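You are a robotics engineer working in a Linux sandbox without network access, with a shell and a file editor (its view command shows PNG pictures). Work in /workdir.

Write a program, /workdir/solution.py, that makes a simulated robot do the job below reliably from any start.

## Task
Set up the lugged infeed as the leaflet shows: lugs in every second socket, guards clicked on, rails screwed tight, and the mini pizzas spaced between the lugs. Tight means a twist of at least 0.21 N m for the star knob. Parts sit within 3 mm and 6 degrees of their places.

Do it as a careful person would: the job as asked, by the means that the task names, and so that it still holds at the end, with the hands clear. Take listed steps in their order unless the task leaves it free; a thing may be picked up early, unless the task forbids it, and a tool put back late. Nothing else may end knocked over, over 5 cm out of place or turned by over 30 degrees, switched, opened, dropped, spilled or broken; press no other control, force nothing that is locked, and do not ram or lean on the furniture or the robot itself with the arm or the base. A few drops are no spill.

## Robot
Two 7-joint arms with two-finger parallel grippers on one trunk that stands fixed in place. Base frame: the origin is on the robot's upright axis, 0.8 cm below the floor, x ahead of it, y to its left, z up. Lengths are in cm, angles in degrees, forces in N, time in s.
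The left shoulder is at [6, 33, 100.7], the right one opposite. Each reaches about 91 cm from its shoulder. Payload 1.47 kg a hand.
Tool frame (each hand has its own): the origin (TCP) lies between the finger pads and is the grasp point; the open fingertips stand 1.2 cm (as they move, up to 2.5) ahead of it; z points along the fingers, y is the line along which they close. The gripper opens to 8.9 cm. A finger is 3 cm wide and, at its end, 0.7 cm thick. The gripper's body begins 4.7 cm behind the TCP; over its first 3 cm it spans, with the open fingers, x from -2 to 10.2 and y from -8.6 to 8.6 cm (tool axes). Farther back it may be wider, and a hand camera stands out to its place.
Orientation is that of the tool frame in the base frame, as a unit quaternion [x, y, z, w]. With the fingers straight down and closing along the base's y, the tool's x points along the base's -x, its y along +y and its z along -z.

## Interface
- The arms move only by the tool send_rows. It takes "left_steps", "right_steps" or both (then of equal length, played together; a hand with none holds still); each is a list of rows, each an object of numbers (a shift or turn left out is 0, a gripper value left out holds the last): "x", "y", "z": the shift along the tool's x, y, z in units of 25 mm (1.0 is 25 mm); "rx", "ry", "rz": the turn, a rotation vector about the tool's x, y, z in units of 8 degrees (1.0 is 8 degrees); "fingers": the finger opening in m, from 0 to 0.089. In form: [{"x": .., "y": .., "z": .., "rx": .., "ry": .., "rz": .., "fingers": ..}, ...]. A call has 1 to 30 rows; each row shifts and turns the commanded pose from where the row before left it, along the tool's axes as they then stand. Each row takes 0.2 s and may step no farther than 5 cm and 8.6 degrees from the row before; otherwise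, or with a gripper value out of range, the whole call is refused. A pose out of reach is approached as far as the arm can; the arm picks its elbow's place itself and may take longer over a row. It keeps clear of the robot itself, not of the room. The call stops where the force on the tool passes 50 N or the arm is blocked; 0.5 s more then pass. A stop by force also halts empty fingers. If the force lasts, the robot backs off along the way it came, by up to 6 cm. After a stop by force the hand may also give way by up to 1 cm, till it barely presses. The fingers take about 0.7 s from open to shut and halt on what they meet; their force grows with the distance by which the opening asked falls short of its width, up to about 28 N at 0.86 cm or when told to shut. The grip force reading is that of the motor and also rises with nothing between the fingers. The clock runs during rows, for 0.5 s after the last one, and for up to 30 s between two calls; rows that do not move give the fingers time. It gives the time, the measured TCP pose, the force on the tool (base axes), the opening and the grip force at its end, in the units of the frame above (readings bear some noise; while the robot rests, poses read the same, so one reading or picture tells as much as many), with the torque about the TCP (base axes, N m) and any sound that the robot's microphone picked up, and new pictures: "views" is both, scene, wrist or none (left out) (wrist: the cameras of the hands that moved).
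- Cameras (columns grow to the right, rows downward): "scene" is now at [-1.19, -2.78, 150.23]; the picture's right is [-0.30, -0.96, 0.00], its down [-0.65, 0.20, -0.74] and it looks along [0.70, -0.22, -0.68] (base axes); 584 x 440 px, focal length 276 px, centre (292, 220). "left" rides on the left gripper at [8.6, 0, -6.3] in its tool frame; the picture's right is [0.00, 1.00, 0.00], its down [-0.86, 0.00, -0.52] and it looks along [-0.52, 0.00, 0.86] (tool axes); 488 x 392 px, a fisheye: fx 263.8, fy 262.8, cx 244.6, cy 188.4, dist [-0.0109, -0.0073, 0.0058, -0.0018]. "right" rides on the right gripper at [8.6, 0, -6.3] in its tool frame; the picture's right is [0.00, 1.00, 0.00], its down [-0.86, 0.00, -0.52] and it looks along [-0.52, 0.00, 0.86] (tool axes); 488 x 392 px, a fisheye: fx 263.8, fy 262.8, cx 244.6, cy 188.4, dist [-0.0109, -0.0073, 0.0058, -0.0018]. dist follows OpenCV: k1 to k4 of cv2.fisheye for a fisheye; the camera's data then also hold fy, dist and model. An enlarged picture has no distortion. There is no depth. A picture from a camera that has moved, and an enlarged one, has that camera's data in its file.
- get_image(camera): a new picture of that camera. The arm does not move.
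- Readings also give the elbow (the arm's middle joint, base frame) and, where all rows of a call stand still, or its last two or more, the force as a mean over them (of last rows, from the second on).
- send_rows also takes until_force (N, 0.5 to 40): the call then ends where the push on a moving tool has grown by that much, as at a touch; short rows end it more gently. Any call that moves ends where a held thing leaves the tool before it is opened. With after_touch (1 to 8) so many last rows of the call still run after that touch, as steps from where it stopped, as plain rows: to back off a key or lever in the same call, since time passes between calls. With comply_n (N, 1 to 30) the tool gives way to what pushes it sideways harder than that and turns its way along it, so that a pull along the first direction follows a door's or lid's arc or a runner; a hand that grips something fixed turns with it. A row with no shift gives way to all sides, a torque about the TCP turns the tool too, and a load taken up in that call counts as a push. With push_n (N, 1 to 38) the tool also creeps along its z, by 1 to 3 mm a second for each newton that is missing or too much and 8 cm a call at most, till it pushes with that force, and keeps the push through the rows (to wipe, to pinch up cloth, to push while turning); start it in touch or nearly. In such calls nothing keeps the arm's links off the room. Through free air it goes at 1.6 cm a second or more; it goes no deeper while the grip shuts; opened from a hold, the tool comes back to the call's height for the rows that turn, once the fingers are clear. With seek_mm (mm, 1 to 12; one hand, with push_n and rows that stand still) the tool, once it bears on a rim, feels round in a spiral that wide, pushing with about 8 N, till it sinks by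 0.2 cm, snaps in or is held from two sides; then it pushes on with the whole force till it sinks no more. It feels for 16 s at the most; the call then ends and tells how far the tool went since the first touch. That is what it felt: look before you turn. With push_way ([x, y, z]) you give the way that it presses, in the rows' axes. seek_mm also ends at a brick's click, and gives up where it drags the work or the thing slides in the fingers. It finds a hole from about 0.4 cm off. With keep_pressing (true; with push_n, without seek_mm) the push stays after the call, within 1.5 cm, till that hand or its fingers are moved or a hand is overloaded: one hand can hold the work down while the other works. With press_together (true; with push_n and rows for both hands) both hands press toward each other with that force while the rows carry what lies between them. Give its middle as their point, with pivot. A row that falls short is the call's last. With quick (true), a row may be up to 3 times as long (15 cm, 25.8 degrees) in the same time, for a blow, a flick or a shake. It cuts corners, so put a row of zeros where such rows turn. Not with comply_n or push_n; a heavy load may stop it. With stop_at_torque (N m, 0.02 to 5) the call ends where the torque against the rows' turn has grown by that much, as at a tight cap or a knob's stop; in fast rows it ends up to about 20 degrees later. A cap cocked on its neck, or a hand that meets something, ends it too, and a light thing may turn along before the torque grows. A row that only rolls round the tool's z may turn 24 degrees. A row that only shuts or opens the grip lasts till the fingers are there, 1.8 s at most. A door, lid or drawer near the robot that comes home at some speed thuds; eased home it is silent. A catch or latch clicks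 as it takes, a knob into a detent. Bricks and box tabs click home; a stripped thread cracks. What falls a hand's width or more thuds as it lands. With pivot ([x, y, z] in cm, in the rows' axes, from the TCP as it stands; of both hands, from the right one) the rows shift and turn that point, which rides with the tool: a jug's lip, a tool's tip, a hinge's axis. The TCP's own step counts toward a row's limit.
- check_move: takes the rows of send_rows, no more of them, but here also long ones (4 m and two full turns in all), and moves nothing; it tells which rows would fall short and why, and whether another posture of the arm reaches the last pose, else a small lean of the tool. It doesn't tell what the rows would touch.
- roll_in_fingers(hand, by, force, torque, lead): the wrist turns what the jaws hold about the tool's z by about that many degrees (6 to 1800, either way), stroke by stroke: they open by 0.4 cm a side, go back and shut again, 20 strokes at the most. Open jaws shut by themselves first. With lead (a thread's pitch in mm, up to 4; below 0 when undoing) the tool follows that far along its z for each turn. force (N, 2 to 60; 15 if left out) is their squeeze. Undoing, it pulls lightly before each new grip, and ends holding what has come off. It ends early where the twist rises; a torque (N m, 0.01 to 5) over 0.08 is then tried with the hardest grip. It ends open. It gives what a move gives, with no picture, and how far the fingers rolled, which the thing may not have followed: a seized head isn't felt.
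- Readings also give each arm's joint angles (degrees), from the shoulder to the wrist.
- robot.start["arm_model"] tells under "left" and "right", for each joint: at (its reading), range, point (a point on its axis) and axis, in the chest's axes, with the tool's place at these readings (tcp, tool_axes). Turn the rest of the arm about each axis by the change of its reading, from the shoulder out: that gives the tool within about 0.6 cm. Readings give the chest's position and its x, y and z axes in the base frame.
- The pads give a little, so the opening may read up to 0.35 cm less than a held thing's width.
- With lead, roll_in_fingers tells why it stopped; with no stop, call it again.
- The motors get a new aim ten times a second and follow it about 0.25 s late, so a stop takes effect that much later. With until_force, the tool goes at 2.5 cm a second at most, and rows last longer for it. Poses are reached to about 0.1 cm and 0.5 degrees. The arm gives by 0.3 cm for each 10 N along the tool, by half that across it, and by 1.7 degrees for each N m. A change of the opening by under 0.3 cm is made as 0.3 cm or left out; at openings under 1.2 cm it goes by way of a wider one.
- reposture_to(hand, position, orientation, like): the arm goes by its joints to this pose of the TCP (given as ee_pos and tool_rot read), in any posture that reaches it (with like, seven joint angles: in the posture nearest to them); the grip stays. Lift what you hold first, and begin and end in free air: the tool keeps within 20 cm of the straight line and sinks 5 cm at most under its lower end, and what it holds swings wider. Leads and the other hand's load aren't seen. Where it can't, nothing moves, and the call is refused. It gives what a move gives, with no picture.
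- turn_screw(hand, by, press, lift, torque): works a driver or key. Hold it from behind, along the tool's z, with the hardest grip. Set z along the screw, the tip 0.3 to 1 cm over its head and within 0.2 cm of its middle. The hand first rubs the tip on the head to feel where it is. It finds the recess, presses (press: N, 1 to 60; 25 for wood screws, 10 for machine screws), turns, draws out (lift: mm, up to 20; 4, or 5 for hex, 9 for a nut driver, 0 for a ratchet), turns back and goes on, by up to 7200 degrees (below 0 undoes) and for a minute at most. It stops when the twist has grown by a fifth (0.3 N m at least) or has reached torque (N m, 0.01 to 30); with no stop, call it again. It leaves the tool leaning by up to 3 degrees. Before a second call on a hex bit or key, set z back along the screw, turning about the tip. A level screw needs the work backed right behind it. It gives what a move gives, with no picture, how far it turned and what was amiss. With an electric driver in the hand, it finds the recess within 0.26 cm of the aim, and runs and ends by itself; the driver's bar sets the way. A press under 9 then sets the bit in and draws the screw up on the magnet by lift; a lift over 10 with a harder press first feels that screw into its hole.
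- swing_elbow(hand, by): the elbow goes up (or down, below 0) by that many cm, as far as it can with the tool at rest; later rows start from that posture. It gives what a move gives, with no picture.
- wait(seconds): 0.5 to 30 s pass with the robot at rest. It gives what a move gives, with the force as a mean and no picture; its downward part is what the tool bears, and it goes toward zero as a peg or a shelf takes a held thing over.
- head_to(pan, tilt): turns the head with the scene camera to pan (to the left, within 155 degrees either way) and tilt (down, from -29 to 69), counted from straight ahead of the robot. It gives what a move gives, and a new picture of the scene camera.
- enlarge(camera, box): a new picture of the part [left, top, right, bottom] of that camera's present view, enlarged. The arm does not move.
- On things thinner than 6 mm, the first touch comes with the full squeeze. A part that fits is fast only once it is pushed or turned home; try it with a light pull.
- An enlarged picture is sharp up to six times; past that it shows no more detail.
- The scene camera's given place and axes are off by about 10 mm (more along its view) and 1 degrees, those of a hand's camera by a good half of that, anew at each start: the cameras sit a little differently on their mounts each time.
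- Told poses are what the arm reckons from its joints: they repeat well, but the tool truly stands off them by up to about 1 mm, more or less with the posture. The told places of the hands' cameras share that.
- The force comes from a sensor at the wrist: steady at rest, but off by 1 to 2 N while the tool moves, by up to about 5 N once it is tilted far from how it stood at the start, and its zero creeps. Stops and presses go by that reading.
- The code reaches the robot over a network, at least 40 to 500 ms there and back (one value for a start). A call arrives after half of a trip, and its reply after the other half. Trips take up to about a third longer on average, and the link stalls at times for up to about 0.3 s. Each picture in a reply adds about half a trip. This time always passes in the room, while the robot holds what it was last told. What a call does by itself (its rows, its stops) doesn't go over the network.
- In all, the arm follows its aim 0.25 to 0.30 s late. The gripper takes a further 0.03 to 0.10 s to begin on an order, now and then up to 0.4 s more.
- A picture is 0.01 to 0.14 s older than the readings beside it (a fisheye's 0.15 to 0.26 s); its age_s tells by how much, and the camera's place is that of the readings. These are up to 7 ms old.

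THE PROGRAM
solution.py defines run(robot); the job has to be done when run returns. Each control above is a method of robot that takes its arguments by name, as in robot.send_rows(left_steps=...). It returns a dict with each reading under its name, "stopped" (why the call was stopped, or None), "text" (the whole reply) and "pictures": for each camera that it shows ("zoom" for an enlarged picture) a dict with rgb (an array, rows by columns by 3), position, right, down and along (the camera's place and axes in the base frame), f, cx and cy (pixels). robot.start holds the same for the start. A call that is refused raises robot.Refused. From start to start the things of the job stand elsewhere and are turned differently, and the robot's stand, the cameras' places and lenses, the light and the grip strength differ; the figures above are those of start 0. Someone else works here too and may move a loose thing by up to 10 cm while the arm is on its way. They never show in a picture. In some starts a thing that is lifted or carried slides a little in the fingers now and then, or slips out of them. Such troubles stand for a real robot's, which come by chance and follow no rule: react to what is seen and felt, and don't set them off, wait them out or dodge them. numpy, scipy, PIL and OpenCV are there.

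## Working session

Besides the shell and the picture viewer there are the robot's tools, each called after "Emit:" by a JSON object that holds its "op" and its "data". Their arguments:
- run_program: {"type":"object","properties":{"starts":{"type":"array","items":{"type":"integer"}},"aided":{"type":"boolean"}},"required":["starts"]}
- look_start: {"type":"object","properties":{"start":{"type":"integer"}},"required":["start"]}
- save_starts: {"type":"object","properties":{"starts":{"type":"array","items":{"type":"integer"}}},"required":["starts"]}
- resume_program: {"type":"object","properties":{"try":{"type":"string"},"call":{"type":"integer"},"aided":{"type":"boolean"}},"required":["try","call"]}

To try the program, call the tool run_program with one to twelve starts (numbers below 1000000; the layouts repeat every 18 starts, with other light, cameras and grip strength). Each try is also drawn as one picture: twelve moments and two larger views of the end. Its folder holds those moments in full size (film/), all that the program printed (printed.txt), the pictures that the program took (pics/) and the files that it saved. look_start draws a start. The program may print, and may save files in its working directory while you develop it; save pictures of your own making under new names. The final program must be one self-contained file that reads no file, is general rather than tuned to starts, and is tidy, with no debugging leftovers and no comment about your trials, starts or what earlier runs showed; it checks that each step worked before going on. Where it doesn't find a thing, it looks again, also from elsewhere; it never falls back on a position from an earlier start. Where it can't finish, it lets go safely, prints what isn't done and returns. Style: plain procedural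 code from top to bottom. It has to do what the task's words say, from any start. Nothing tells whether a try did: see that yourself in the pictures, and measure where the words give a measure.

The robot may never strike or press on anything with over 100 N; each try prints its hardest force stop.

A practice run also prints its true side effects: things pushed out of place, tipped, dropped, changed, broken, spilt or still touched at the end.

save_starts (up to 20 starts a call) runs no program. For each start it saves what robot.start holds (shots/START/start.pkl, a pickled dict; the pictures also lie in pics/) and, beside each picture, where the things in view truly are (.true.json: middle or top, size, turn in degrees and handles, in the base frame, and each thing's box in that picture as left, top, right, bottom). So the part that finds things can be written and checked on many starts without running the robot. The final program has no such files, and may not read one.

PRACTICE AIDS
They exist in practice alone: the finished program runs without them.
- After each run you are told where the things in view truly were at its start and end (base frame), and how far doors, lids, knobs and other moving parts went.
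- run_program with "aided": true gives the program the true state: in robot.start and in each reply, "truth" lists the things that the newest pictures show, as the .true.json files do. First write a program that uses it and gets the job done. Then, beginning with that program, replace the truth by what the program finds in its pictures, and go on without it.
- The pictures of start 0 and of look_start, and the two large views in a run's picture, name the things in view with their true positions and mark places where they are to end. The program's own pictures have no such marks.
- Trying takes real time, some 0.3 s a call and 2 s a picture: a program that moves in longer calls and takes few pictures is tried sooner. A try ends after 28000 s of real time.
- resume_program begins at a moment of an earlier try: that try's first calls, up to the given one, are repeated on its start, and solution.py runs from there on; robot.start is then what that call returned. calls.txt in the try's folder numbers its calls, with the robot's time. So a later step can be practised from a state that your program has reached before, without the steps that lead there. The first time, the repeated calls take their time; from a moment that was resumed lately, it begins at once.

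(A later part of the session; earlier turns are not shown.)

```bash
cd /workdir && cat src/g_rails.py src/x_run.py; cat dev/hooks.py; cat dev/ed.py; cat dev/L
```

```text
# ---------------------------------------------------------------- finding and handling the rails

RAIL_HOVER = 2.7
EASY_ROLL, MOST_ROLL = 18, 26
ROLLS = sorted(range(-MOST_ROLL, MOST_ROLL + 1, 2), key=abs)
TURNING_PLACE = np.array([4.45, -2.5, DECK_Z])


def greenest_line(job, view, bed, plane, turns, leeway):
    """The greenest line of a rail's length near a plane's origin: how much of it is green, and its pose."""
    red, green, blue = cv2.split(cv2.GaussianBlur(view.rgb, (0, 0), 0.7))
    shade = cv2.dilate(np.clip(np.minimum(green - red - 4, green - blue + 2) / 8, 0, 1), disc(1))
    for part in job.parts:
        if part.kind is RAIL and part.fitted:
            pieces = [box((x, x + 2), (-0.8, 1.1), (0, 1.9)) for x in range(-23, 23, 2)]
            shade[silhouette(view, pieces, bed @ part.pose, 2)] = 0
    shades = SimpleNamespace(**{**vars(view), "rgb": shade * ~view.hidden})
    lines = []
    for turn in turns:
        plan = plan_view(shades, bed @ plane @ upright((0, 0, 0), turn), np.add(leeway, (22, 0)), 4)
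        means = cv2.GaussianBlur(cv2.blur(plan.rgb, (177, 1))[:, 88:-88], (0, 0), 6, sigmaY=1)
        _, share, _, middle = cv2.minMaxLoc(means)
        lines.append((share, inv(bed) @ upright(point_at(plan, middle[0] + 88, middle[1]), yaw_of(plan.corner))))
    return max(lines, key=lambda found: found[0])


def find_rail(job, rail):
    """Finds a rail roughly. It is looked for at a slant, so that some green shows however it lies."""
    x, y = rail.pose[:2, 3]
    first = (x, max(y - 13, -16))
    spots = sorted([first] + LOOKOUTS, key=lambda spot: norm(np.subtract(spot, first)))
    for spot, leeway in [(spot, 15) for spot in spots[:4]] + [(spot, 45) for spot in spots]:
        arm = nearest_arm(job, (*spot, 0))
        hover_over(arm, (*spot, 0), 19, tilt=45)
        view = look(arm)
        for level in RAIL.levels:
            share, pose = greenest_line(job, masked(job, view, arm.bed, level), arm.bed,
                                        frame((x, y, level + 0.4)), range(-90, 90), (leeway, leeway))
            if share > 0.45 and on_bed(pose) == (level == DECK_Z):
                rail.pose = pose @ frame((0, 0.6, -0.4))
                return
    raise Unfinished("a rail was not found")


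def hole_contrast(view, rail, height):
    """How clearly the holes in both tabs show, were the tabs at this height."""
    def contrast(x, y):
        hole, steel = (np.median(colours_at(view, rail, rings((radius, height), middle=(x, y))).sum(1))
                       for radius in (0.25, 0.85))
        return np.log((steel + 10) / (hole + 10))

    return max(min(contrast(x - STUD_X, y), contrast(x + STUD_X, y))
               for x, y in product(np.arange(-0.6, 0.65, 0.1), (-3.0, -2.8, -2.6)))


def way_round(view, bed, strip):
    """A rail's pose and how it lies, told by its tabs. Lying flat on the steel deck, they hardly show."""
    def likelihood(way):
        pose, lie = way
        faint = lie == "upright" and pose[1, 1] * pose[1, 3] < 0
        return hole_contrast(view, bed @ pose, 0.3 if lie == "upright" else 1.4) + 0.3 * faint

    return max(product((strip, strip @ upright((0, 0.4, 0), 180)), ("upright", "upturned")), key=likelihood)


def lies_along(rail, y):
    return abs(rail.pose[1, 3] - y) < 2 and abs(wrap(yaw_of(rail.pose), 180)) < 4


def has_room(rail):
    """Whether a rail lies where its tabs can't lean on anything."""
    return not on_bed(rail.pose) or (lies_along(rail, -4) and 2.2 < abs(rail.pose[0, 3]) < 7.8)


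def survey_rail(job, rail):
    """Measures a rail from high enough to see both its ends. False if its strip doesn't show from there."""
    arm = nearest_arm(job, rail.pose[:3, 3])
    hover_over(arm, rail.pose[:3, 3], 25)
    view = look(arm)
    _, line_pose = greenest_line(job, view, arm.bed, raised(rail.pose, 1.5), np.arange(-4, 4.1, 0.5), (12, 3))
    quality, pose = measure([view], RAIL, arm.bed @ line_pose @ frame((0, -0.2, -1.5)), (1, 1, 3))
    if quality > RAIL.good:
        rail.pose = inv(arm.bed) @ pose
        if rail.lie is None and has_room(rail):
            rail.pose, rail.lie = way_round(view, arm.bed, rail.pose)
    return quality > RAIL.good


def locate_rail(job, rail):
    """Sees where a rail is, and how it lies: upright, upturned, standing on its strip, or None if unsure."""
    if not (rail.placed and survey_rail(job, rail)):
        rail.lie = None
        find_rail(job, rail)
        if not survey_rail(job, rail):
            rail.lie = "standing"


def bar_pinch(x, heading, pitch, roll, opening=2.6):
    """A grip across the bar, with the tool rolled about the bar to reach farther."""
    middle = (x, 0, 0.75 + 0.35 * abs(np.sin(np.radians(roll))))
    pose = frame(middle, (roll, 0, 0)) @ tool_pose((0, 0, 0), heading, lean(pitch, 0))
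    lowest = apply(pose, gripper_solids(opening)[:2])[..., 2].min()
    return SimpleNamespace(pose=pose @ frame((0, 0, (0.1 - lowest) / pose[2, 2])), middle=middle, roll=roll,
                           width=1.4, opening=opening, cost=abs(roll) + 0.2 * abs(pitch) + 5 * abs(x))


def tab_pinch(place, heading, pitch, opening=4.2):
    """A grip across a tab, whose sides stay square to the pads however far the tool leans."""
    tip = place + 1.5 * np.sin(np.radians(pitch)) * np.array([0, -1.0 * (heading < 0), 1])
    pose = tool_pose(tip, heading, lean(pitch, heading)) @ frame((0, 0, -tip_ahead(opening)))
    return SimpleNamespace(pose=pose, middle=tip, roll=0, width=3.0, opening=opening, cost=pitch)


def workable(job, rail, arm, tool, opening):
    return (effort(arm, tool, RAIL_HOVER) < np.inf and
            clearance(obstacles(job, rail), apply(raised(tool, 0.3), gripper_points(opening))) > 0.3)


def first_holds(job, rail, pose, pinches):
    """The arms and pinches that work on the rail at a pose, the easiest first."""
    options = sorted(product(job.arms, pinches), key=lambda option: option[1].cost + 0.1 * effort(
        option[0], pose @ option[1].pose, RAIL_HOVER))
    return ((arm, pinch) for arm, pinch in options if workable(job, rail, arm, pose @ pinch.pose, pinch.opening))


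def rail_legs(job, rail, way, pinches, ends_for):
    """The ways to take the rail to an end pose, where the tool is rolled as little as it can be."""
    for arm, pinch in first_holds(job, rail, rail.pose, pinches):
        for roll, end in product([0] if way is drag_rail else ROLLS, ends_for(arm)):
            tool = end @ turned(pinch.pose, (roll - pinch.roll, 0, 0), pinch.middle)
            if workable(job, rail, arm, tool, pinch.width + 1.2):
                yield SimpleNamespace(arm=arm, pinch=pinch, way=way, end=end, tool=arm.bed @ tool)


def drag_legs(job, rail):
    """The ways to drag a rail on the table to where it is easier to lift."""
    def strain(pose):
        roll = next((pinch.cost for _, pinch in first_holds(job, rail, pose, lifts)), np.inf)
        return max(roll, EASY_ROLL - 4) + 0.3 * distance(pose, rail.pose)

    lifts = [bar_pinch(0, heading, 0, roll) for heading, roll in product((0, 180), ROLLS)]
    present = strain(rail.pose)
    if present <= EASY_ROLL or rail.pose[1, 3] < 0:
        return
    pinches = [tab_pinch(*style) for style in product(box(STUD_X, (-2.6,), (0.1,)), (90, -90), range(0, 56, 4))]
    x, yaw = rail.pose[0, 3], 180 * round(yaw_of(rail.pose) / 180)
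    places = [upright((x + np.sign(x) * shift, y, TABLE_Z), yaw) for shift, y in
              product(range(0, 15, 2), np.arange(11.8 if yaw else 15.2, 18, 0.9))]
    for cost, place in sorted(((strain(place), place) for place in places), key=lambda pair: pair[0]):
        if cost < present - 3:
            yield from rail_legs(job, rail, drag_rail, pinches, lambda arm: [place])


def tip_legs(job, rail):
    """The ways to tip a rail toward the robot: from upside down onto its strip, or from there over."""
    if rail.lie == "standing":
        styles = product(box(STUD_X, (0,), (3.2,)), [90], range(0, 36, 4), [5.6])
    else:
        styles = product(box(STUD_X, (-2.6,), (1.2,)), [-90], range(0, 16, 4), [3.9])
    for arm, pinch in first_holds(job, rail, rail.pose, [tab_pinch(*style) for style in styles]):
        yield SimpleNamespace(arm=arm, pinch=pinch, way=tip_rail, end=shifted(rail.pose, (0, -0.8, 0)))


def carry_legs(job, rail, goal, misses):
    """The ways to carry a rail to the deck: beside its goal if it is upright, else to the turning place."""
    def berths(arm):
        if rail.lie == "upright":
            return [shifted(goal, (x * arm.side, 0.18 * goal[1, 3], 0)) for x in (10, 7)]
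        yaw = 180 if rail.lie == "upturned" else 180 * round(yaw_of(rail.pose) / 180)
        return [upright(TURNING_PLACE * (side, 1, 1), yaw) for side in (arm.side, -arm.side)]

    opening = 2.6 if has_room(rail) else 4.2
    pinches = [bar_pinch(x, heading, 0, roll, opening)
               for x, heading, roll in product(0.6 * np.arange(-8, 9), (0, 180), ROLLS)]
    for pinch in pinches:
        pinch.cost += job.random.uniform(0, 60 * misses)
    return rail_legs(job, rail, carry_rail, pinches, berths)


def rail_routes(job, rail, goal, misses):
    """A rail is dragged within easy reach, carried to the deck, and from there set on its studs."""
    tabs_away = rail.pose[1, 1] < 0
    if has_room(rail) and (rail.lie == "standing" or (rail.lie == "upturned" and on_bed(rail.pose) and tabs_away)):
        yield from tip_legs(job, rail)
    elif not on_bed(rail.pose):
        yield from drag_legs(job, rail)
    elif rail.lie == "upright" and lies_along(rail, goal[1, 3]) and tabs_away == (goal[1, 3] > 0):
        pinches = [bar_pinch(*style) for style in product((0, 2.8, -2.8), (0, 180), PITCHES[:11], ROLLS)]
        yield from rail_legs(job, rail, seat_rail, pinches, lambda arm: [goal])
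    yield from carry_legs(job, rail, goal, misses)


def pinch_rail(arm, rail, pinch):
    """Feels for the surface beside the rail with the fingertips, and shuts them."""
    tool = arm.bed @ rail.pose @ pinch.pose
    go(arm, within_reach(arm, raised(tool, HOVER)), pinch.opening)
    settle(arm, raised(tool, RAIL_HOVER))
    if lower(arm, tool, 3, 0.6) > 0.35:
        raise Mishap("the fingers met something")
    move(arm, arm.aim @ frame((0, 0, 0.6 * np.tan(np.radians(abs(pinch.roll))) - 0.1)))
    close_on(arm, pinch.width)


def drag_rail(arm, leg):
    if not move(arm, raised(leg.tool, arm.aim[2, 3] + 0.1 - leg.tool[2, 3]), 0.4, until_force=15):
        raise Mishap("the rail is stuck")


def tip_rail(arm, leg):
    edge, angles = apply(arm.bed, leg.end[:3, 3]), np.linspace(0, min(72, tilt_of(arm.aim) - 95), 16)
    send(arm, [turned(arm.aim, angle * arm.aim[:3, 1], edge) for angle in angles])


def carry_rail(arm, leg):
    """Lifts the rail just over the lugs, turns it round there if need be, and lays it on the deck."""
    way, heading = [raised(leg.tool, 2)], heading_and_swing(leg.tool)[0]
    if abs(wrap(heading_and_swing(arm.aim)[0] - heading)) > 90:
        places = apply(arm.bed, box((10 * arm.side,), (2, 0, -2, -4), (7.3,)))
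        over = next((place for place in places if reaches(arm, tool_pose(place, 0))), places[-1])
        way[:0] = tool_pose(over, heading + 180), tool_pose(over, heading)
    move(arm, within_reach(arm, raised(arm.aim, 3)), 0.3)
    for pose in way:
        travel(arm, within_reach(arm, pose), CARRY_HEIGHT, 2)
    lower(arm, leg.tool, 4, 0.8)


def seat_rail(arm, leg):
    move(arm, raised(arm.aim, RAIL_HOVER), 0.5)
    move(arm, raised(leg.tool, RAIL_HOVER), 1)
    feel_in(arm, leg.tool, STUD_TOP - DECK_Z, 0.35, 3, (-2, -1, 0, 1, 2))


def fit_rail(job, rail, goal):
    """Brings a rail to its goal and checks that it lies there."""
    rail.fitted, misses, tabs = False, 0, box(STUD_X, (0,), (0,))
    for _ in range(30):
        locate_rail(job, rail)
        if rail.lie == "upright" and np.all(np.abs(apply(inv(goal) @ rail.pose, tabs) - tabs) < (0.6, 0.35, 0.6)):
            rail.pose, rail.fitted = goal, True
            return
        leg = next(rail_routes(job, rail, goal, misses), None)
        if leg is None:
            raise Unfinished("no hand can get at a rail")
        try:
            misses += 1
            pinch_rail(leg.arm, rail, leg.pinch)
            rail.placed, misses = False, 0
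            leg.way(leg.arm, leg)
            let_go(leg.arm, leg.pinch.width + 1.2)
            rail.pose, rail.placed = leg.end, rail.lie == "upright"
        except (Mishap, job.robot.Refused) as trouble:
            break_off(leg.arm, rail, trouble)
    raise Unfinished("a rail could not be fitted")


# ---------------------------------------------------------------- the job

def get_ready(job):
    """Finds and measures the infeed, and surveys the parts around it."""
    bed = find_bed(job.robot, job.hands)
    for arm in job.hands:
        arm.bed = bed
    for arm in job.hands[::-1]:
        if norm((apply(bed, (10 * arm.side, 0, 0)) - arm.shoulder)[:2]) < 80:
            calibrate(arm)
            job.arms.append(arm)
    if not job.arms:
        raise Unfinished("the infeed is out of reach")
    for x, y in LOOKOUTS[6::-1]:
        view, bed = look_down(job, x, y)
        if not job.fixtures:
            note_board(job, view, bed)
        note_parts(job, view, bed)


def fit_lugs(job):
    find(job, LUG, np.eye(4))
    lugs = np.array([part.pose[:3, 3] for part in job.parts if part.kind is LUG])
    middle, half = (lugs.max(0) + lugs.min(0)) / 2, np.ptp(lugs, axis=0)[:2] / 2 + 2.6
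    job.fixtures.append((upright(middle), half, 0, TABLE_Z + 2))
    for x in SOCKET_XS[::-2]:
        fit(job, LUG, upright((x, 0, LUG_SEAT)))


def fit_guards(job):
    for x in (BLOCK_X, -BLOCK_X):
        fit(job, GUARD, upright((x, 0, DECK_Z)))


def fit_rails(job):
    """Fits the far rail and the near one, and sees that the far one has stayed on its studs."""
    side = nearest_arm(job, (0, 0, 0)).side
    far, near = (SimpleNamespace(kind=RAIL, pose=upright((x * side, 17, TABLE_Z)), doubtful=False,
                                 fitted=False, placed=False, lie=None) for x in (25, -25))
    job.parts += [far, near]
    for rail, y, yaw in ((far, RAIL_Y, 180), (near, -RAIL_Y, 0), (far, RAIL_Y, 180)):
        fit_rail(job, rail, upright((0, y, DECK_Z), yaw))


def fit_knobs(job):
    for x, y in product((STUD_X, -STUD_X), (STUD_Y, -STUD_Y)):
        fit(job, KNOB, upright((x, y, KNOB_SEAT)))


def still_at(job, part, goal):
    """Whether a part that only lies in its place is still there; if not, it counts as loose again."""
    arm = nearest_arm(job, goal[:3, 3])
    part.fitted = False
    try:
        inspect(job, arm, part)
        part.fitted = distance(part.pose, goal) < 0.24
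    except Mishap as trouble:
        recover(job, arm, part, trouble)
    return part.fitted


def place_pizzas(job):
    """Sets a pizza between each two lugs, the toppings in turn, and looks them all over at the end."""
    goals = [upright((x, 0, DECK_Z)) for x in SOCKET_XS[1::2]]
    pizzas = [None] * len(goals)
    for _ in range(4):
        gaps = [k for k, goal in enumerate(goals) if not (pizzas[k] and still_at(job, pizzas[k], goal))]
        if not gaps:
            return
        for k in gaps:
            pizzas[k] = fit(job, PIZZA, goals[k], "spinach" if k % 2 else "pepperoni")
    raise Unfinished("the pizzas did not stay in their places")


def run(robot):
    left, right = hands = [make_arm(robot, name) for name in SHOULDERS]
    left.other, right.other = right, left
    job = SimpleNamespace(robot=robot, hands=hands, arms=[], parts=[], fixtures=[], ghosts=[],
                          astray=None, random=np.random.default_rng(0))
    steps = {"lugs": fit_lugs, "guards": fit_guards, "rails": fit_rails,
             "star knobs": fit_knobs, "pizzas": place_pizzas}
    try:
        get_ready(job)
        for name in list(steps):
            steps[name](job)
            del steps[name]
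        print("The infeed is set up.")
    except (Unfinished, Mishap, robot.Refused) as trouble:
        print(f"Stopped, since {trouble}. Not done: {', '.join(steps)}.")
    for arm in hands:
        with suppress(Mishap, robot.Refused):
            if not arm.parked:
                set_down(arm)
                park(arm)


# ==== DEV HOOKS
import pickle as _pk, time as _tm, traceback as _tb, builtins as _bi
np.set_printoptions(suppress=True,precision=2,linewidth=220)
class _S: drop=None; drops={}; t=0; n=0; depth=0; truth=None; f=None; job=None; views=0
def note(*a):
    if _S.f is None: _S.f=open('log.txt','w')
    _bi.print(f'{_S.n:4d} {_S.t:6.0f} '+' '*_S.depth,*a,file=_S.f,flush=True)
def print(*a): note('PRINT',*a); _bi.print(_S.n,*a)
def _p(P): return f'({P[0,3]:.2f},{P[1,3]:.2f},{P[2,3]:.2f} y{yaw_of(P):.1f} t{tilt_of(P):.1f})'
def _f(x):
    if isinstance(x,np.ndarray): return _p(x) if x.shape==(4,4) else (str(x) if x.size<8 else 'arr')
    if isinstance(x,SimpleNamespace):
        if hasattr(x,'name'): return x.name+''.join(f'#{i}' for i,k in enumerate(FALLEN) if k is x)
        if hasattr(x,'kind'): return _f(x.kind)+_p(x.pose)+(f'?{x.quality:.2f}' if getattr(x,'doubtful',0) else '')
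        if hasattr(x,'grasp'): return f'leg[{x.arm.name} c{x.cost:.0f} {_f(x.grasp)} end{_p(x.end)} {x.final} {getattr(x,"stroke","")}]' if hasattr(x,'end') else f'any[{x.arm.name} c{x.cost:.0f} {_f(x.grasp)} w{x.grasp.opening}]'
        if hasattr(x,'pinch'): return f'rleg[{x.arm.name} x{x.pinch.middle[0]:.1f} c{x.pinch.cost:.0f} r{x.pinch.roll} end{_p(x.end)}]'
        if hasattr(x,'width'): return f'grasp{_p(x.pose)}'
        return '.'
    if isinstance(x,(float,np.floating)): return f'{x:.2f}'
    if isinstance(x,tuple): return '('+','.join(map(_f,x))+')'
    if isinstance(x,list): return f'list{len(x)}'
    return str(x)[:40]
def _state(a): return f'at{_p(inv(a.bed)@a.pose)} F{a.force@a.bed[:3,:3]} T{a.torque@a.bed[:3,:3]} w{a.opening} g{a.squeeze} J{np.round(a.joints).astype(int)}'
def _wrap(name,state=False,pre=False,post=None):
    g=globals()
    if name not in g: return
    fn=g[name]
    def w(*a,**k):
        args=' '.join(map(_f,a))+' '+' '.join(f'{q}={_f(v)}' for q,v in k.items())
        if pre: note('>',name,args)
        _S.depth+=1
        try: r=fn(*a,**k)
        finally: _S.depth-=1
        if not pre or r is not None: note(name,'' if pre else args,'->',_f(r),_state(a[0]) if state else '')
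        if post: post(r,*a)
        return r
    g[name]=w
class _R:
    def __init__(s,r): s.r=r; s.start=r.start; s.Refused=r.Refused
    def __getattr__(s,n):
        def call(**k):
            _S.n+=1
            cut=None
            if _S.drop and n=='send_rows':
                key=[q for q in k if q.endswith('_steps')][0]; rows=k[key]; cut=int(_S.rng.integers(0,len(rows)))
                k[key]=rows[:cut+2]; rows[cut]['fingers']=min(.089,_S.drop/100+.012); _S.drop=None
            try: r=getattr(s.r,n)(**k)
            except s.r.Refused as e: note('REFUSED',n,e); raise
            if cut is not None: r=dict(r,stopped=f'stopped in row {cut+1}: FORCED the held thing left the tool')
            _S.t=r.get('time',_S.t); _S.truth=r.get('truth',_S.truth)
            h=[l for l in r['text'].splitlines() if l.startswith('heard')]
            if h: note('HEARD',h)
            if r['stopped'] and 'as much as was asked' not in r['stopped']: note('STOP',r['stopped'][:150])
            return r
        return call
_ALL=KINDS[:2]+[RAIL]+KINDS[2:]+FALLEN
def _pp(p): return p and dict(vars(p),kind=[k is p.kind for k in _ALL].index(True))
def _save(job,name):
    arms=[dict({k:v for k,v in vars(a).items() if k not in('robot','other')},lens=dict(a.lens,rgb=np.zeros(a.lens['rgb'].shape[:2]+(0,)))) for a in job.hands]
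    _pk.dump(dict(arms=arms,use=[a.name for a in job.arms],fixtures=job.fixtures,parts=[*map(_pp,job.parts)],ghosts=[*map(_pp,job.ghosts)],astray=_pp(job.astray)),open(name,'wb'))
def _load(robot):
    import base64,zlib
    d=_pk.loads(zlib.decompress(base64.b64decode(_JOB))); arms=[SimpleNamespace(**a,robot=robot) for a in d['arms']]
    arms[0].other,arms[1].other=arms[1],arms[0]
    for a in arms: take_readings(a,robot.start); a.aim=a.pose; a.parked=a.parked and not _MID
    U=lambda p:p and SimpleNamespace(**dict(p,kind=_ALL[p['kind']]))
    return SimpleNamespace(random=np.random.default_rng(0),robot=robot,hands=arms,arms=[a for n in d['use'] for a in arms if a.name==n],fixtures=d['fixtures'],astray=U(d['astray']),ghosts=[*map(U,d['ghosts'])],parts=[*map(U,d['parts'])])
_find=find
def find(job,*a):
    _S.job=job; _save(job,f'job{_S.n}.pkl'); return _find(job,*a)
def _view(v,arm,pic):
    _pk.dump(dict(n=_S.n,hand=arm.name,mount=arm.mount,gain=arm.gain,bed=arm.bed,camera=arm.camera,opening=arm.opening,truth=_S.truth,pic=dict(pic,rgb=cv2.imencode('.png',pic['rgb'])[1])),open('views.pkl','ab'))
def _truth(r,arm,part,*a):
    note('    now',_f(part))
    T=[t for t in _S.truth or [] if part.kind.name in t['name']]
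    if T:
        t=min(T,key=lambda t:norm(t['centre']-(arm.bed@part.pose)[:3,3])); note('    true',apply(inv(arm.bed),t['centre']),round(t['yaw']-yaw_of(arm.bed),1),t['tilt'])
_hv=hand_view
def hand_view(arm,pic):
    v=_hv(arm,pic); _view(v,arm,pic); return v
_ms=measure
def measure(*a,**k):
    r=_ms(*a,**k); _S.q=r[0]; return r
for _n in ('fit','pick','put','press_guard','screw_knob','fit_rail','drag_rail','carry_rail','seat_rail','tip_rail','pinch_rail','free','dislodge','slide'): _wrap(_n,pre=True)
for _n in ('lower','twist','close_on','travel','go','let_go'): _wrap(_n,state=True)
for _n in ('route','any_grasp','find_bed','bed_in_scene','held_twist'): _wrap(_n)
_wrap('greenest_line'); _wrap('survey_rail',post=lambda r,*a:note('    q',round(_S.q,2)))
_lr=locate_rail
def locate_rail(job,rail):
    _S.job=job; _S.kind='rail'; _save(job,f'job{_S.n}.pkl'); _lr(job,rail); note('locate_rail',rail.lie); _truth(0,job.arms[0],rail)
_wrap('inspect',post=lambda r,j,*a:(note('    q',round(_S.q,2)),_truth(r,*a)))
_wrap('feel_deck',pre=True); _wrap('look_down'); _wrap('best_posture'); _wrap('examine',post=lambda r,j,p,*_:_truth(r,j.arms[0],p)); _wrap('start_thread',pre=True)
_wrap('adjust',post=lambda r,a,S,*_:note('    ',[len(s[1]) for s in S],a.mount[:3,3],turn_of(a.mount),_p(a.bed),round(yaw_of(a.bed),2)))
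_wrap('note_parts',post=lambda r,job,*a:note('    parts',*[_f(p) for p in job.parts if not p.fitted]))
_carry=carry
def carry(job,arm,part,held,tool):
    _carry(job,arm,part,held,tool); note('carried',_p(inv(arm.bed)@arm.pose@held))
    if _S.truth and part.kind.righted is None and globals().get('_INHAND'):
        look_closely(arm,apply(arm.pose@held,box(3,3,(0,4))))
        T=[t for t in _S.truth if part.kind.name in t['name'] and norm(t['centre']-arm.pose[:3,3])<6]
        if T: note('INHAND',apply(inv(arm.pose),T[0]['centre'])-apply(held,(0,0,bounds(part.kind)[1][2]/2)),T[0]['tilt'])
_tr=follow
def follow(arm,*a):
    if arm.width and _S.drops.get(_S.kind,0)>0 and _S.rng.random()<_S.p:
        _S.drops[_S.kind]-=1; _S.drop=max(arm.width,5.4*(_S.kind=='pizza'))
    return _tr(arm,*a)
_find2=find
def find(job,kind,*a): _S.kind=kind.name; return _find2(job,kind,*a)
_run=run
def run(robot):
    _S.rng=np.random.default_rng(int(robot.start['pictures']['left']['rgb'].sum()) if robot.start.get('pictures',{}).get('left') else 1); _S.drops=dict(globals().get('_DROPS',{})); _S.p=globals().get('_P',.4); _S.kind=None
    try: _run(_R(robot))
    except Exception: note(_tb.format_exc()); raise
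    note('END cpu',round(_tm.process_time()))
    if 'truth' in robot.start and _S.job:
        T=robot.get_image(camera='scene')['truth']; b=_S.job.arms[0].bed
        P={round(l[0]/5)*5:t['centre'] for t in T for l in [apply(inv(b),t['centre'])] if 'lug' in t['name'] and abs(l[1])<.5 and abs(l[2]-.9)<.4 and abs(l[0])<26}
        if len(P)>2:
            u=np.array(list(P)); A=np.linalg.lstsq(np.c_[np.ones(len(u)),u],np.array(list(P.values())),rcond=None)[0]; b=upright(A[0]-.89*UP,bearing(A[1]))
        G={'lug':[(x,0,.89) for x in SOCKET_XS[::2]],'guard':[(x,0,1.3) for x in (-28.9,28.9)],'rail':[(0,y,1.05) for y in (-5.6,5.6)],'knob':box(15,6.55,(2.07,)),'pizza':[(x,0,1.15) for x in SOCKET_XS[1::2]]}
        note('END verdict',*[f"{k}x{len(E)} {max(E)[0]:.2f}/{max(e[1] for e in E)}" for k,g in G.items() for E in [[(norm(np.subtract(g,apply(inv(b),t['centre'])),axis=1).min(),t['tilt']) for t in T if k in t['name'] and 'board' not in t['name'] and 'tray' not in t['name']]] if E])
A,B,C,D,E,F,G,X=('/workdir/src/'+n+'.py' for n in ('a_base','b_views','c_bed','d_parts','e_plan','f_handle','g_rails','x_run')); H='/workdir/dev/hooks.py'
def sub(f,a,b,c=1):
    s=open(f).read(); assert a in s,(f,a); open(f,'w').write(s.replace(a,b) if c==0 else s.replace(a,b,c))
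def redef(f,name,text):
    import re
    s=open(f).read(); m=re.search(r'^def '+name+r'\(.*?(?=^\S|\Z)',s[:]+'',re.S|re.M)
    i=m.start(); n=re.search(r'\n\n\n(?=\S)|\n*\Z',s[i:]); j=i+n.start()
    open(f,'w').write(s[:i]+text.strip('\n')+s[j:] if text else s[:i]+s[j:].lstrip('\n'))
#!/bin/bash
awk -v a=$2 -v b=$3 '$1>=a && $1<=b' /workdir/runs/$1/log.txt | grep -v " go \| travel \|  parts " | sed 's/  */ /g' | cut -c1-${4:-200}
```

```bash
cd /workdir && ls runs | tail -12; grep -n "STOP\|HEARD\|PRINT" runs/038_start73/log.txt | cut -c1-200 | tail -60
```

```text
034_start71
035_start66
036_start66
037_start66
038_start72
038_start73
038_start74
038_start75
038_start77
038_start78
038_start79
038_start80
103: 123    233    STOP stopped in row 12: FORCED the held thing left the tool
104: 124    234   PRINT Trying again, since the part is not in the fingers.
132: 150    308    STOP stopped in row 14: FORCED the held thing left the tool
133: 151    310   PRINT Trying again, since the part is not in the fingers.
162: 179    376    STOP stopped in row 2: FORCED the held thing left the tool
163: 180    378   PRINT Trying again, since the part is not in the fingers.
371: 379    782     HEARD ['heard: snap']
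389: 393    807    STOP stopped in row 8 (left hand): the held thing left the tool; the commanded pose is now the measured one
390: 394    808   PRINT Trying again, since the part is not in the fingers.
410: 421    873   PRINT Trying again, since the guard is not where it was.
437: 446    938    STOP stopped in row 12: FORCED the held thing left the tool
438: 447    940   PRINT Trying again, since the part is not in the fingers.
465: 471   1003    STOP stopped in row 30: FORCED the held thing left the tool
466: 472   1004   PRINT Trying again, since the part is not in the fingers.
499: 510   1098     HEARD ['heard: snap']
500: 511   1099     STOP stopped in row 3 (left hand): the held thing left the tool; the commanded pose is now the measured one
523: 534   1143     HEARD ['heard: thud']
524: 534   1143     STOP stopped in row 7: FORCED the held thing left the tool
525: 535   1144   PRINT Trying again, since the part is not in the fingers.
543: 556   1185    STOP stopped in row 14 (right hand): the arm was blocked (forearm on something outside); the commanded pose is now the measured one
622: 659   1374     STOP stopped in row 6 (left hand): the held thing left the tool; the commanded pose is now the measured one
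623: 660   1375   PRINT Trying again, since the part is not in the fingers.
641: 679   1411    STOP stopped in row 15 (left hand): the arm was blocked (forearm on something outside); the commanded pose is now the measured one
733: 799   1657      STOP stopped in row 30 (right hand): the torque grew by the amount asked; the commanded pose is now the measured one
773: 878   1772    STOP stopped in row 16: FORCED the held thing left the tool
774: 879   1773    HEARD ['heard: thud, thud']
775: 879   1773   PRINT Trying again, since the part is not in the fingers.
842: 972   2034      STOP stopped in row 5 (right hand): the torque grew by the amount asked; the commanded pose is now the measured one
960:1182   2488      STOP stopped in row 15 (left hand): the torque grew by the amount asked; the commanded pose is now the measured one
1062:1340   2873      STOP stopped in row 10 (right hand): the arm was blocked; the commanded pose is now the measured one
1164:1450   3267      STOP stopped in row 10 (right hand): the arm was blocked; the commanded pose is now the measured one
1281:1570   3710      STOP stopped in row 9 (right hand): the arm was blocked; the commanded pose is now the measured one
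1344:1641   3910   PRINT FAILED a knob was not found
1375:1673   3988    STOP stopped in row 1: FORCED the held thing left the tool
1376:1674   3989   PRINT Trying again, since the part is not in the fingers.
1404:1698   4032    STOP stopped in row 13: FORCED the held thing left the tool
1405:1699   4034   PRINT Trying again, since the part is not in the fingers.
1434:1723   4075    STOP stopped in row 6 (left hand): the held thing left the tool; the commanded pose is now the measured one
1435:1724   4076   PRINT Trying again, since the part is not in the fingers.
1465:1754   4127     STOP stopped in row 6 (left hand): the held thing left the tool; the commanded pose is now the measured one
1594:1882   4353  PRINT The infeed is set up.
```

```bash
cd /workdir && for r in "534 560" "660 682" "1330 1345" "1445 1452"; do set -- $r; awk -v a=$1 -v b=$2 '$1>=a && $1<=b' runs/038_start73/log.txt | grep -v "  parts " | sed 's/  */ /g' | cut -c1-230; echo; done; grep -c "blocked" runs/03[48]*/log.txt
```

```text
 534 1143 HEARD ['heard: thud']
 534 1143 STOP stopped in row 7: FORCED the held thing left the tool
 535 1144 PRINT Trying again, since the part is not in the fingers.
 537 1147 let_go right 3.80 -> None at(21.45,11.82,11.58 y1.0 t168.1) F[-0.9 -0.01 -0.7 ] T[ 0.01 -0.12 -0.04] w3.8 g0.0 J[ 6 48 -3 60 2 61 94]
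 541 1154 go right (65.10,-27.36,87.66 y-0.7 t135.0) 8.90 -> None at(21.47,-1.64,8.32 y90.2 t135.1) F[-0.19 -0.9 -0.9 ] T[ 0.19 -0.02 -0.02] w8.87 g0.1 J[ 24 19 -15 134 12 -18 -1]
 542 1154 greenest_line . . (66.98,-5.88,79.35 y-90.7 t0.0) (21.50,13.01,0.70 y0.0 t0.0) range(-90, 90) (15,15) -> (0.64,(23.48,13.58,0.70 y2.0 t0.0)) 
 542 1154 greenest_line . . (66.98,-5.88,79.35 y-90.7 t0.0) (21.50,13.01,-4.30 y0.0 t0.0) range(-90, 90) (15,15) -> (0.88,(24.10,17.35,-4.30 y2.0 t0.0)) 
 544 1159 travel right (79.46,-30.10,90.17 y-0.7 t155.0) 4.80 -> None at(24.12,12.76,10.88 y90.1 t154.9) F[-0.39 -0.7 -1. ] T[ 0.15 -0.06 -0.04] w8.87 g0.1 J[ 15 41 -16 80 15 36 -5]
 544 1159 go right (79.46,-30.10,90.17 y-0.7 t155.0) 8.90 -> None at(24.12,12.76,10.88 y90.1 t154.9) F[-0.39 -0.7 -1. ] T[ 0.15 -0.06 -0.04] w8.87 g0.1 J[ 15 41 -16 80 15 36 -5]
 545 1159 greenest_line . . (66.98,-5.88,79.35 y-90.7 t0.0) (24.08,17.95,-3.20 y2.0 t0.0) arr (12,3) -> (0.09,(12.22,14.43,-3.20 y2.5 t0.0)) 
 545 1159 survey_rail . rail(24.08,17.95,-4.70 y2.0 t0.0) -> False 
 545 1159 q 0.01
 545 1159 locate_rail standing
 545 1159 now rail(24.08,17.95,-4.70 y2.0 t0.0)
 545 1159 true [23.81 18.09 -2.15] 1.7 90
 545 1159 > pinch_rail right rail(24.08,17.95,-4.70 y2.0 t0.0) grasp(15.00,-0.74,5.74 y90.0 t160.0) 
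 551 1171 go right (84.27,-45.18,84.40 y1.3 t160.0) 5.60 -> None at(39.10,17.71,5.04 y92.3 t160.2) F[-0.8 -0.31 -0.1 ] T[ 0.06 -0.12 -0.06] w5.57 g0.0 J[-10 65 2 42 3 53 -13]
 553 1178 lower right (84.27,-45.18,80.40 y1.3 t160.0) 3 0.60 -> -0.56 at(39.08,17.78,0.49 y92.3 t160.2) F[-0.4 -0.4 -0.2] T[ 0.06 -0.04 -0.02] w5.57 g0.1 J[-10 69 2 44 3 48 -13]
 555 1181 close_on right 3.00 -> None at(39.06,17.70,0.57 y92.4 t160.2) F[-0.49 -0.61 -0.3 ] T[ 0.1 -0.06 -0.14] w3.0 g27.5 J[-10 68 2 44 3 48 -13]
 555 1181 > tip_rail right rleg[right x15.0 c20 r0 end(24.08,17.15,-4.70 y2.0 t0.0)] 
 556 1185 STOP stopped in row 14 (right hand): the arm was blocked (forearm on something outside); the commanded pose is now the measured one
 558 1187 let_go right 4.20 -> None at(39.41,10.55,2.02 y95.1 t110.6) F[-1.09 -0.91 -1. ] T[ 0.19 -0.06 -0.16] w4.16 g0.2 J[-41 64 35 104 -13 -43 -29]

 660 1375 PRINT Trying again, since the part is not in the fingers.
 662 1378 let_go left 2.30 -> None at(-26.07,11.49,11.70 y-0.4 t167.5) F[-0.19 -0.6 -0.6 ] T[ 0.09 -0.09 0.02] w2.28 g0.0 J[ 9 51 3 54 -5 62 -78]
 666 1385 go left (65.48,20.53,87.94 y-0.5 t135.0) 8.90 -> None at(-26.27,-1.76,8.49 y90.1 t134.8) F[-0.29 -1.5 -0.2 ] T[ 0.15 -0.1 0. ] w8.87 g0.0 J[ 44 23 -27 130 20 -15 1]
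 667 1385 greenest_line . . (66.95,-5.79,79.39 y-90.5 t0.0) (-26.16,12.81,0.70 y0.0 t0.0) range(-90, 90) (15,15) -> (0.66,(-27.66,13.81,0.70 y0.0 t0.0)) 
 667 1385 greenest_line . . (66.95,-5.79,79.39 y-90.5 t0.0) (-26.16,12.81,-4.30 y0.0 t0.0) range(-90, 90) (15,15) -> (0.88,(-27.91,17.06,-4.30 y0.0 t0.0)) 
 669 1390 travel left (79.87,22.14,90.39 y-0.5 t155.0) 4.80 -> None at(-28.07,12.67,11.01 y89.8 t154.9) F[-0.09 -1.1 -0.6 ] T[ 0.17 -0.08 0.01] w8.87 g0.1 J[ 26 45 -24 75 20 39 -2]
 669 1390 go left (79.87,22.14,90.39 y-0.5 t155.0) 8.90 -> None at(-28.07,12.67,11.01 y89.8 t154.9) F[-0.09 -1.1 -0.6 ] T[ 0.17 -0.08 0.01] w8.87 g0.1 J[ 26 45 -24 75 20 39 -2]
 670 1390 greenest_line . . (66.95,-5.79,79.39 y-90.5 t0.0) (-27.91,17.66,-3.20 y0.0 t0.0) arr (12,3) -> (0.00,(-40.09,15.51,-3.20 y-4.0 t0.0)) 
 670 1390 survey_rail . rail(-27.91,17.66,-4.70 y0.0 t0.0) -> False 
 670 1390 q 0.0
 670 1390 locate_rail standing
 670 1390 now rail(-27.91,17.66,-4.70 y0.0 t0.0)
 670 1390 true [-28.29 17.79 -2.15] -0.3 90
 670 1390 > pinch_rail left rail(-27.91,17.66,-4.70 y0.0 t0.0) grasp(-15.00,-0.74,5.74 y90.0 t160.0) 
 674 1398 go left (84.28,36.96,84.43 y-0.5 t160.0) 5.60 -> None at(-42.88,16.93,5.08 y89.9 t160.1) F[-0.19 -1. -0.8 ] T[ 0.15 -0.08 0.01] w5.57 g0.0 J[-4 61 1 51 1 49 -4]
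 676 1404 lower left (84.28,36.96,80.43 y-0.5 t160.0) 3 0.60 -> -0.56 at(-42.88,16.93,0.48 y89.9 t160.1) F[-0.19 -0.7 -0.7 ] T[ 0.11 -0.08 0.02] w5.57 g0.2 J[-4 64 1 52 1 44 -4]
 678 1408 close_on left 3.00 -> None at(-42.92,16.92,0.63 y89.8 t160.1) F[-0.39 -0.8 -0.8 ] T[ 0.14 -0.2 0.06] w3.0 g27.9 J[-4 64 1 52 1 44 -4]
 678 1408 > tip_rail left rleg[left x-15.0 c20 r0 end(-27.91,16.86,-4.70 y0.0 t0.0)] 
 679 1411 STOP stopped in row 15 (left hand): the arm was blocked (forearm on something outside); the commanded pose is now the measured one
 681 1414 let_go left 4.20 -> None at(-43.11,9.30,1.36 y84.6 t108.2) F[-0.68 -1.91 0.1 ] T[ 0.02 -0.12 -0.07] w4.16 g0.1 J[-14 59 11 105 -6 -54 -10]

1334 2851 travel right (95.19,-30.82,86.87 y-2.9 t116.0) 4.80 -> None at(24.61,28.44,7.51 y87.3 t116.1) F[0. 0. 1.] T[-0.14 0.01 -0.01] w8.87 g0.0 J[ 2 81 -3 37 -6 -2 10]
1334 2851 go right (95.19,-30.82,86.87 y-2.9 t116.0) 8.90 -> None at(24.61,28.44,7.51 y87.3 t116.1) F[0. 0. 1.] T[-0.14 0.01 -0.01] w8.87 g0.0 J[ 2 81 -3 37 -6 -2 10]
1335 2851 best_posture list3 (66.98,-5.88,79.35 y-90.7 t0.0) knob#6(18.61,29.69,-4.70 y108.6 t0.0)?0.52 -> (0.47,(18.49,28.78,-3.58 y-97.6 t11.7),knob#5) 
1335 2851 examine . knob#6(18.61,29.69,-4.70 y108.6 t0.0)?0.52 0.66 -> None 
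1335 2851 now knob#6(18.61,29.69,-4.70 y108.6 t0.0)?0.52
1335 2851 true [-15.06 6.45 2.15] 196.7 0
1337 2868 travel right (92.15,-18.49,87.07 y-4.2 t132.2) 4.80 -> None at(12.32,25.34,7.73 y86.4 t132.5) F[ 0.2 -0.1 0.9] T[-0.08 0.02 0.02] w8.87 g0.0 J[12 73 -6 40 -3 20 17]
1338 2869 go right (92.15,-18.49,86.87 y-4.2 t132.2) 8.90 -> None at(12.29,25.31,7.50 y86.4 t132.5) F[0.2 0. 0.8] T[-0.09 0.03 0.02] w8.87 g0.1 J[12 73 -6 40 -3 20 17]
1340 2873 STOP stopped in row 10 (right hand): the arm was blocked; the commanded pose is now the measured one
1343 2876 REFUSED reposture_to it found no way there; nothing moved

1450 3267 STOP stopped in row 10 (right hand): the arm was blocked; the commanded pose is now the measured one
1451 3267 best_posture list3 (66.98,-5.88,79.35 y-90.7 t0.0) knob#6(12.37,30.33,-4.70 y100.6 t0.0)?0.55 -> (0.36,(11.97,28.73,-2.70 y-71.2 t0.0),knob#5) 
1451 3267 examine . knob#6(12.37,30.33,-4.70 y100.6 t0.0)?0.55 0.60 -> None 
1451 3267 now knob#6(12.37,30.33,-4.70 y100.6 t0.0)?0.55
1451 3267 true [-15.06 6.45 2.15] 196.7 0

runs/034_start61/log.txt:0
runs/034_start62/log.txt:0
runs/034_start63/log.txt:0
runs/034_start64/log.txt:0
runs/034_start65/log.txt:0
runs/034_start66/log.txt:0
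runs/034_start67/log.txt:0
runs/034_start69/log.txt:0
runs/034_start70/log.txt:0
runs/034_start71/log.txt:0
runs/038_start72/log.txt:0
runs/038_start73/log.txt:5
runs/038_start74/log.txt:0
runs/038_start75/log.txt:8
runs/038_start77/log.txt:0
runs/038_start78/log.txt:11
runs/038_start79/log.txt:8
runs/038_start80/log.txt:3
```

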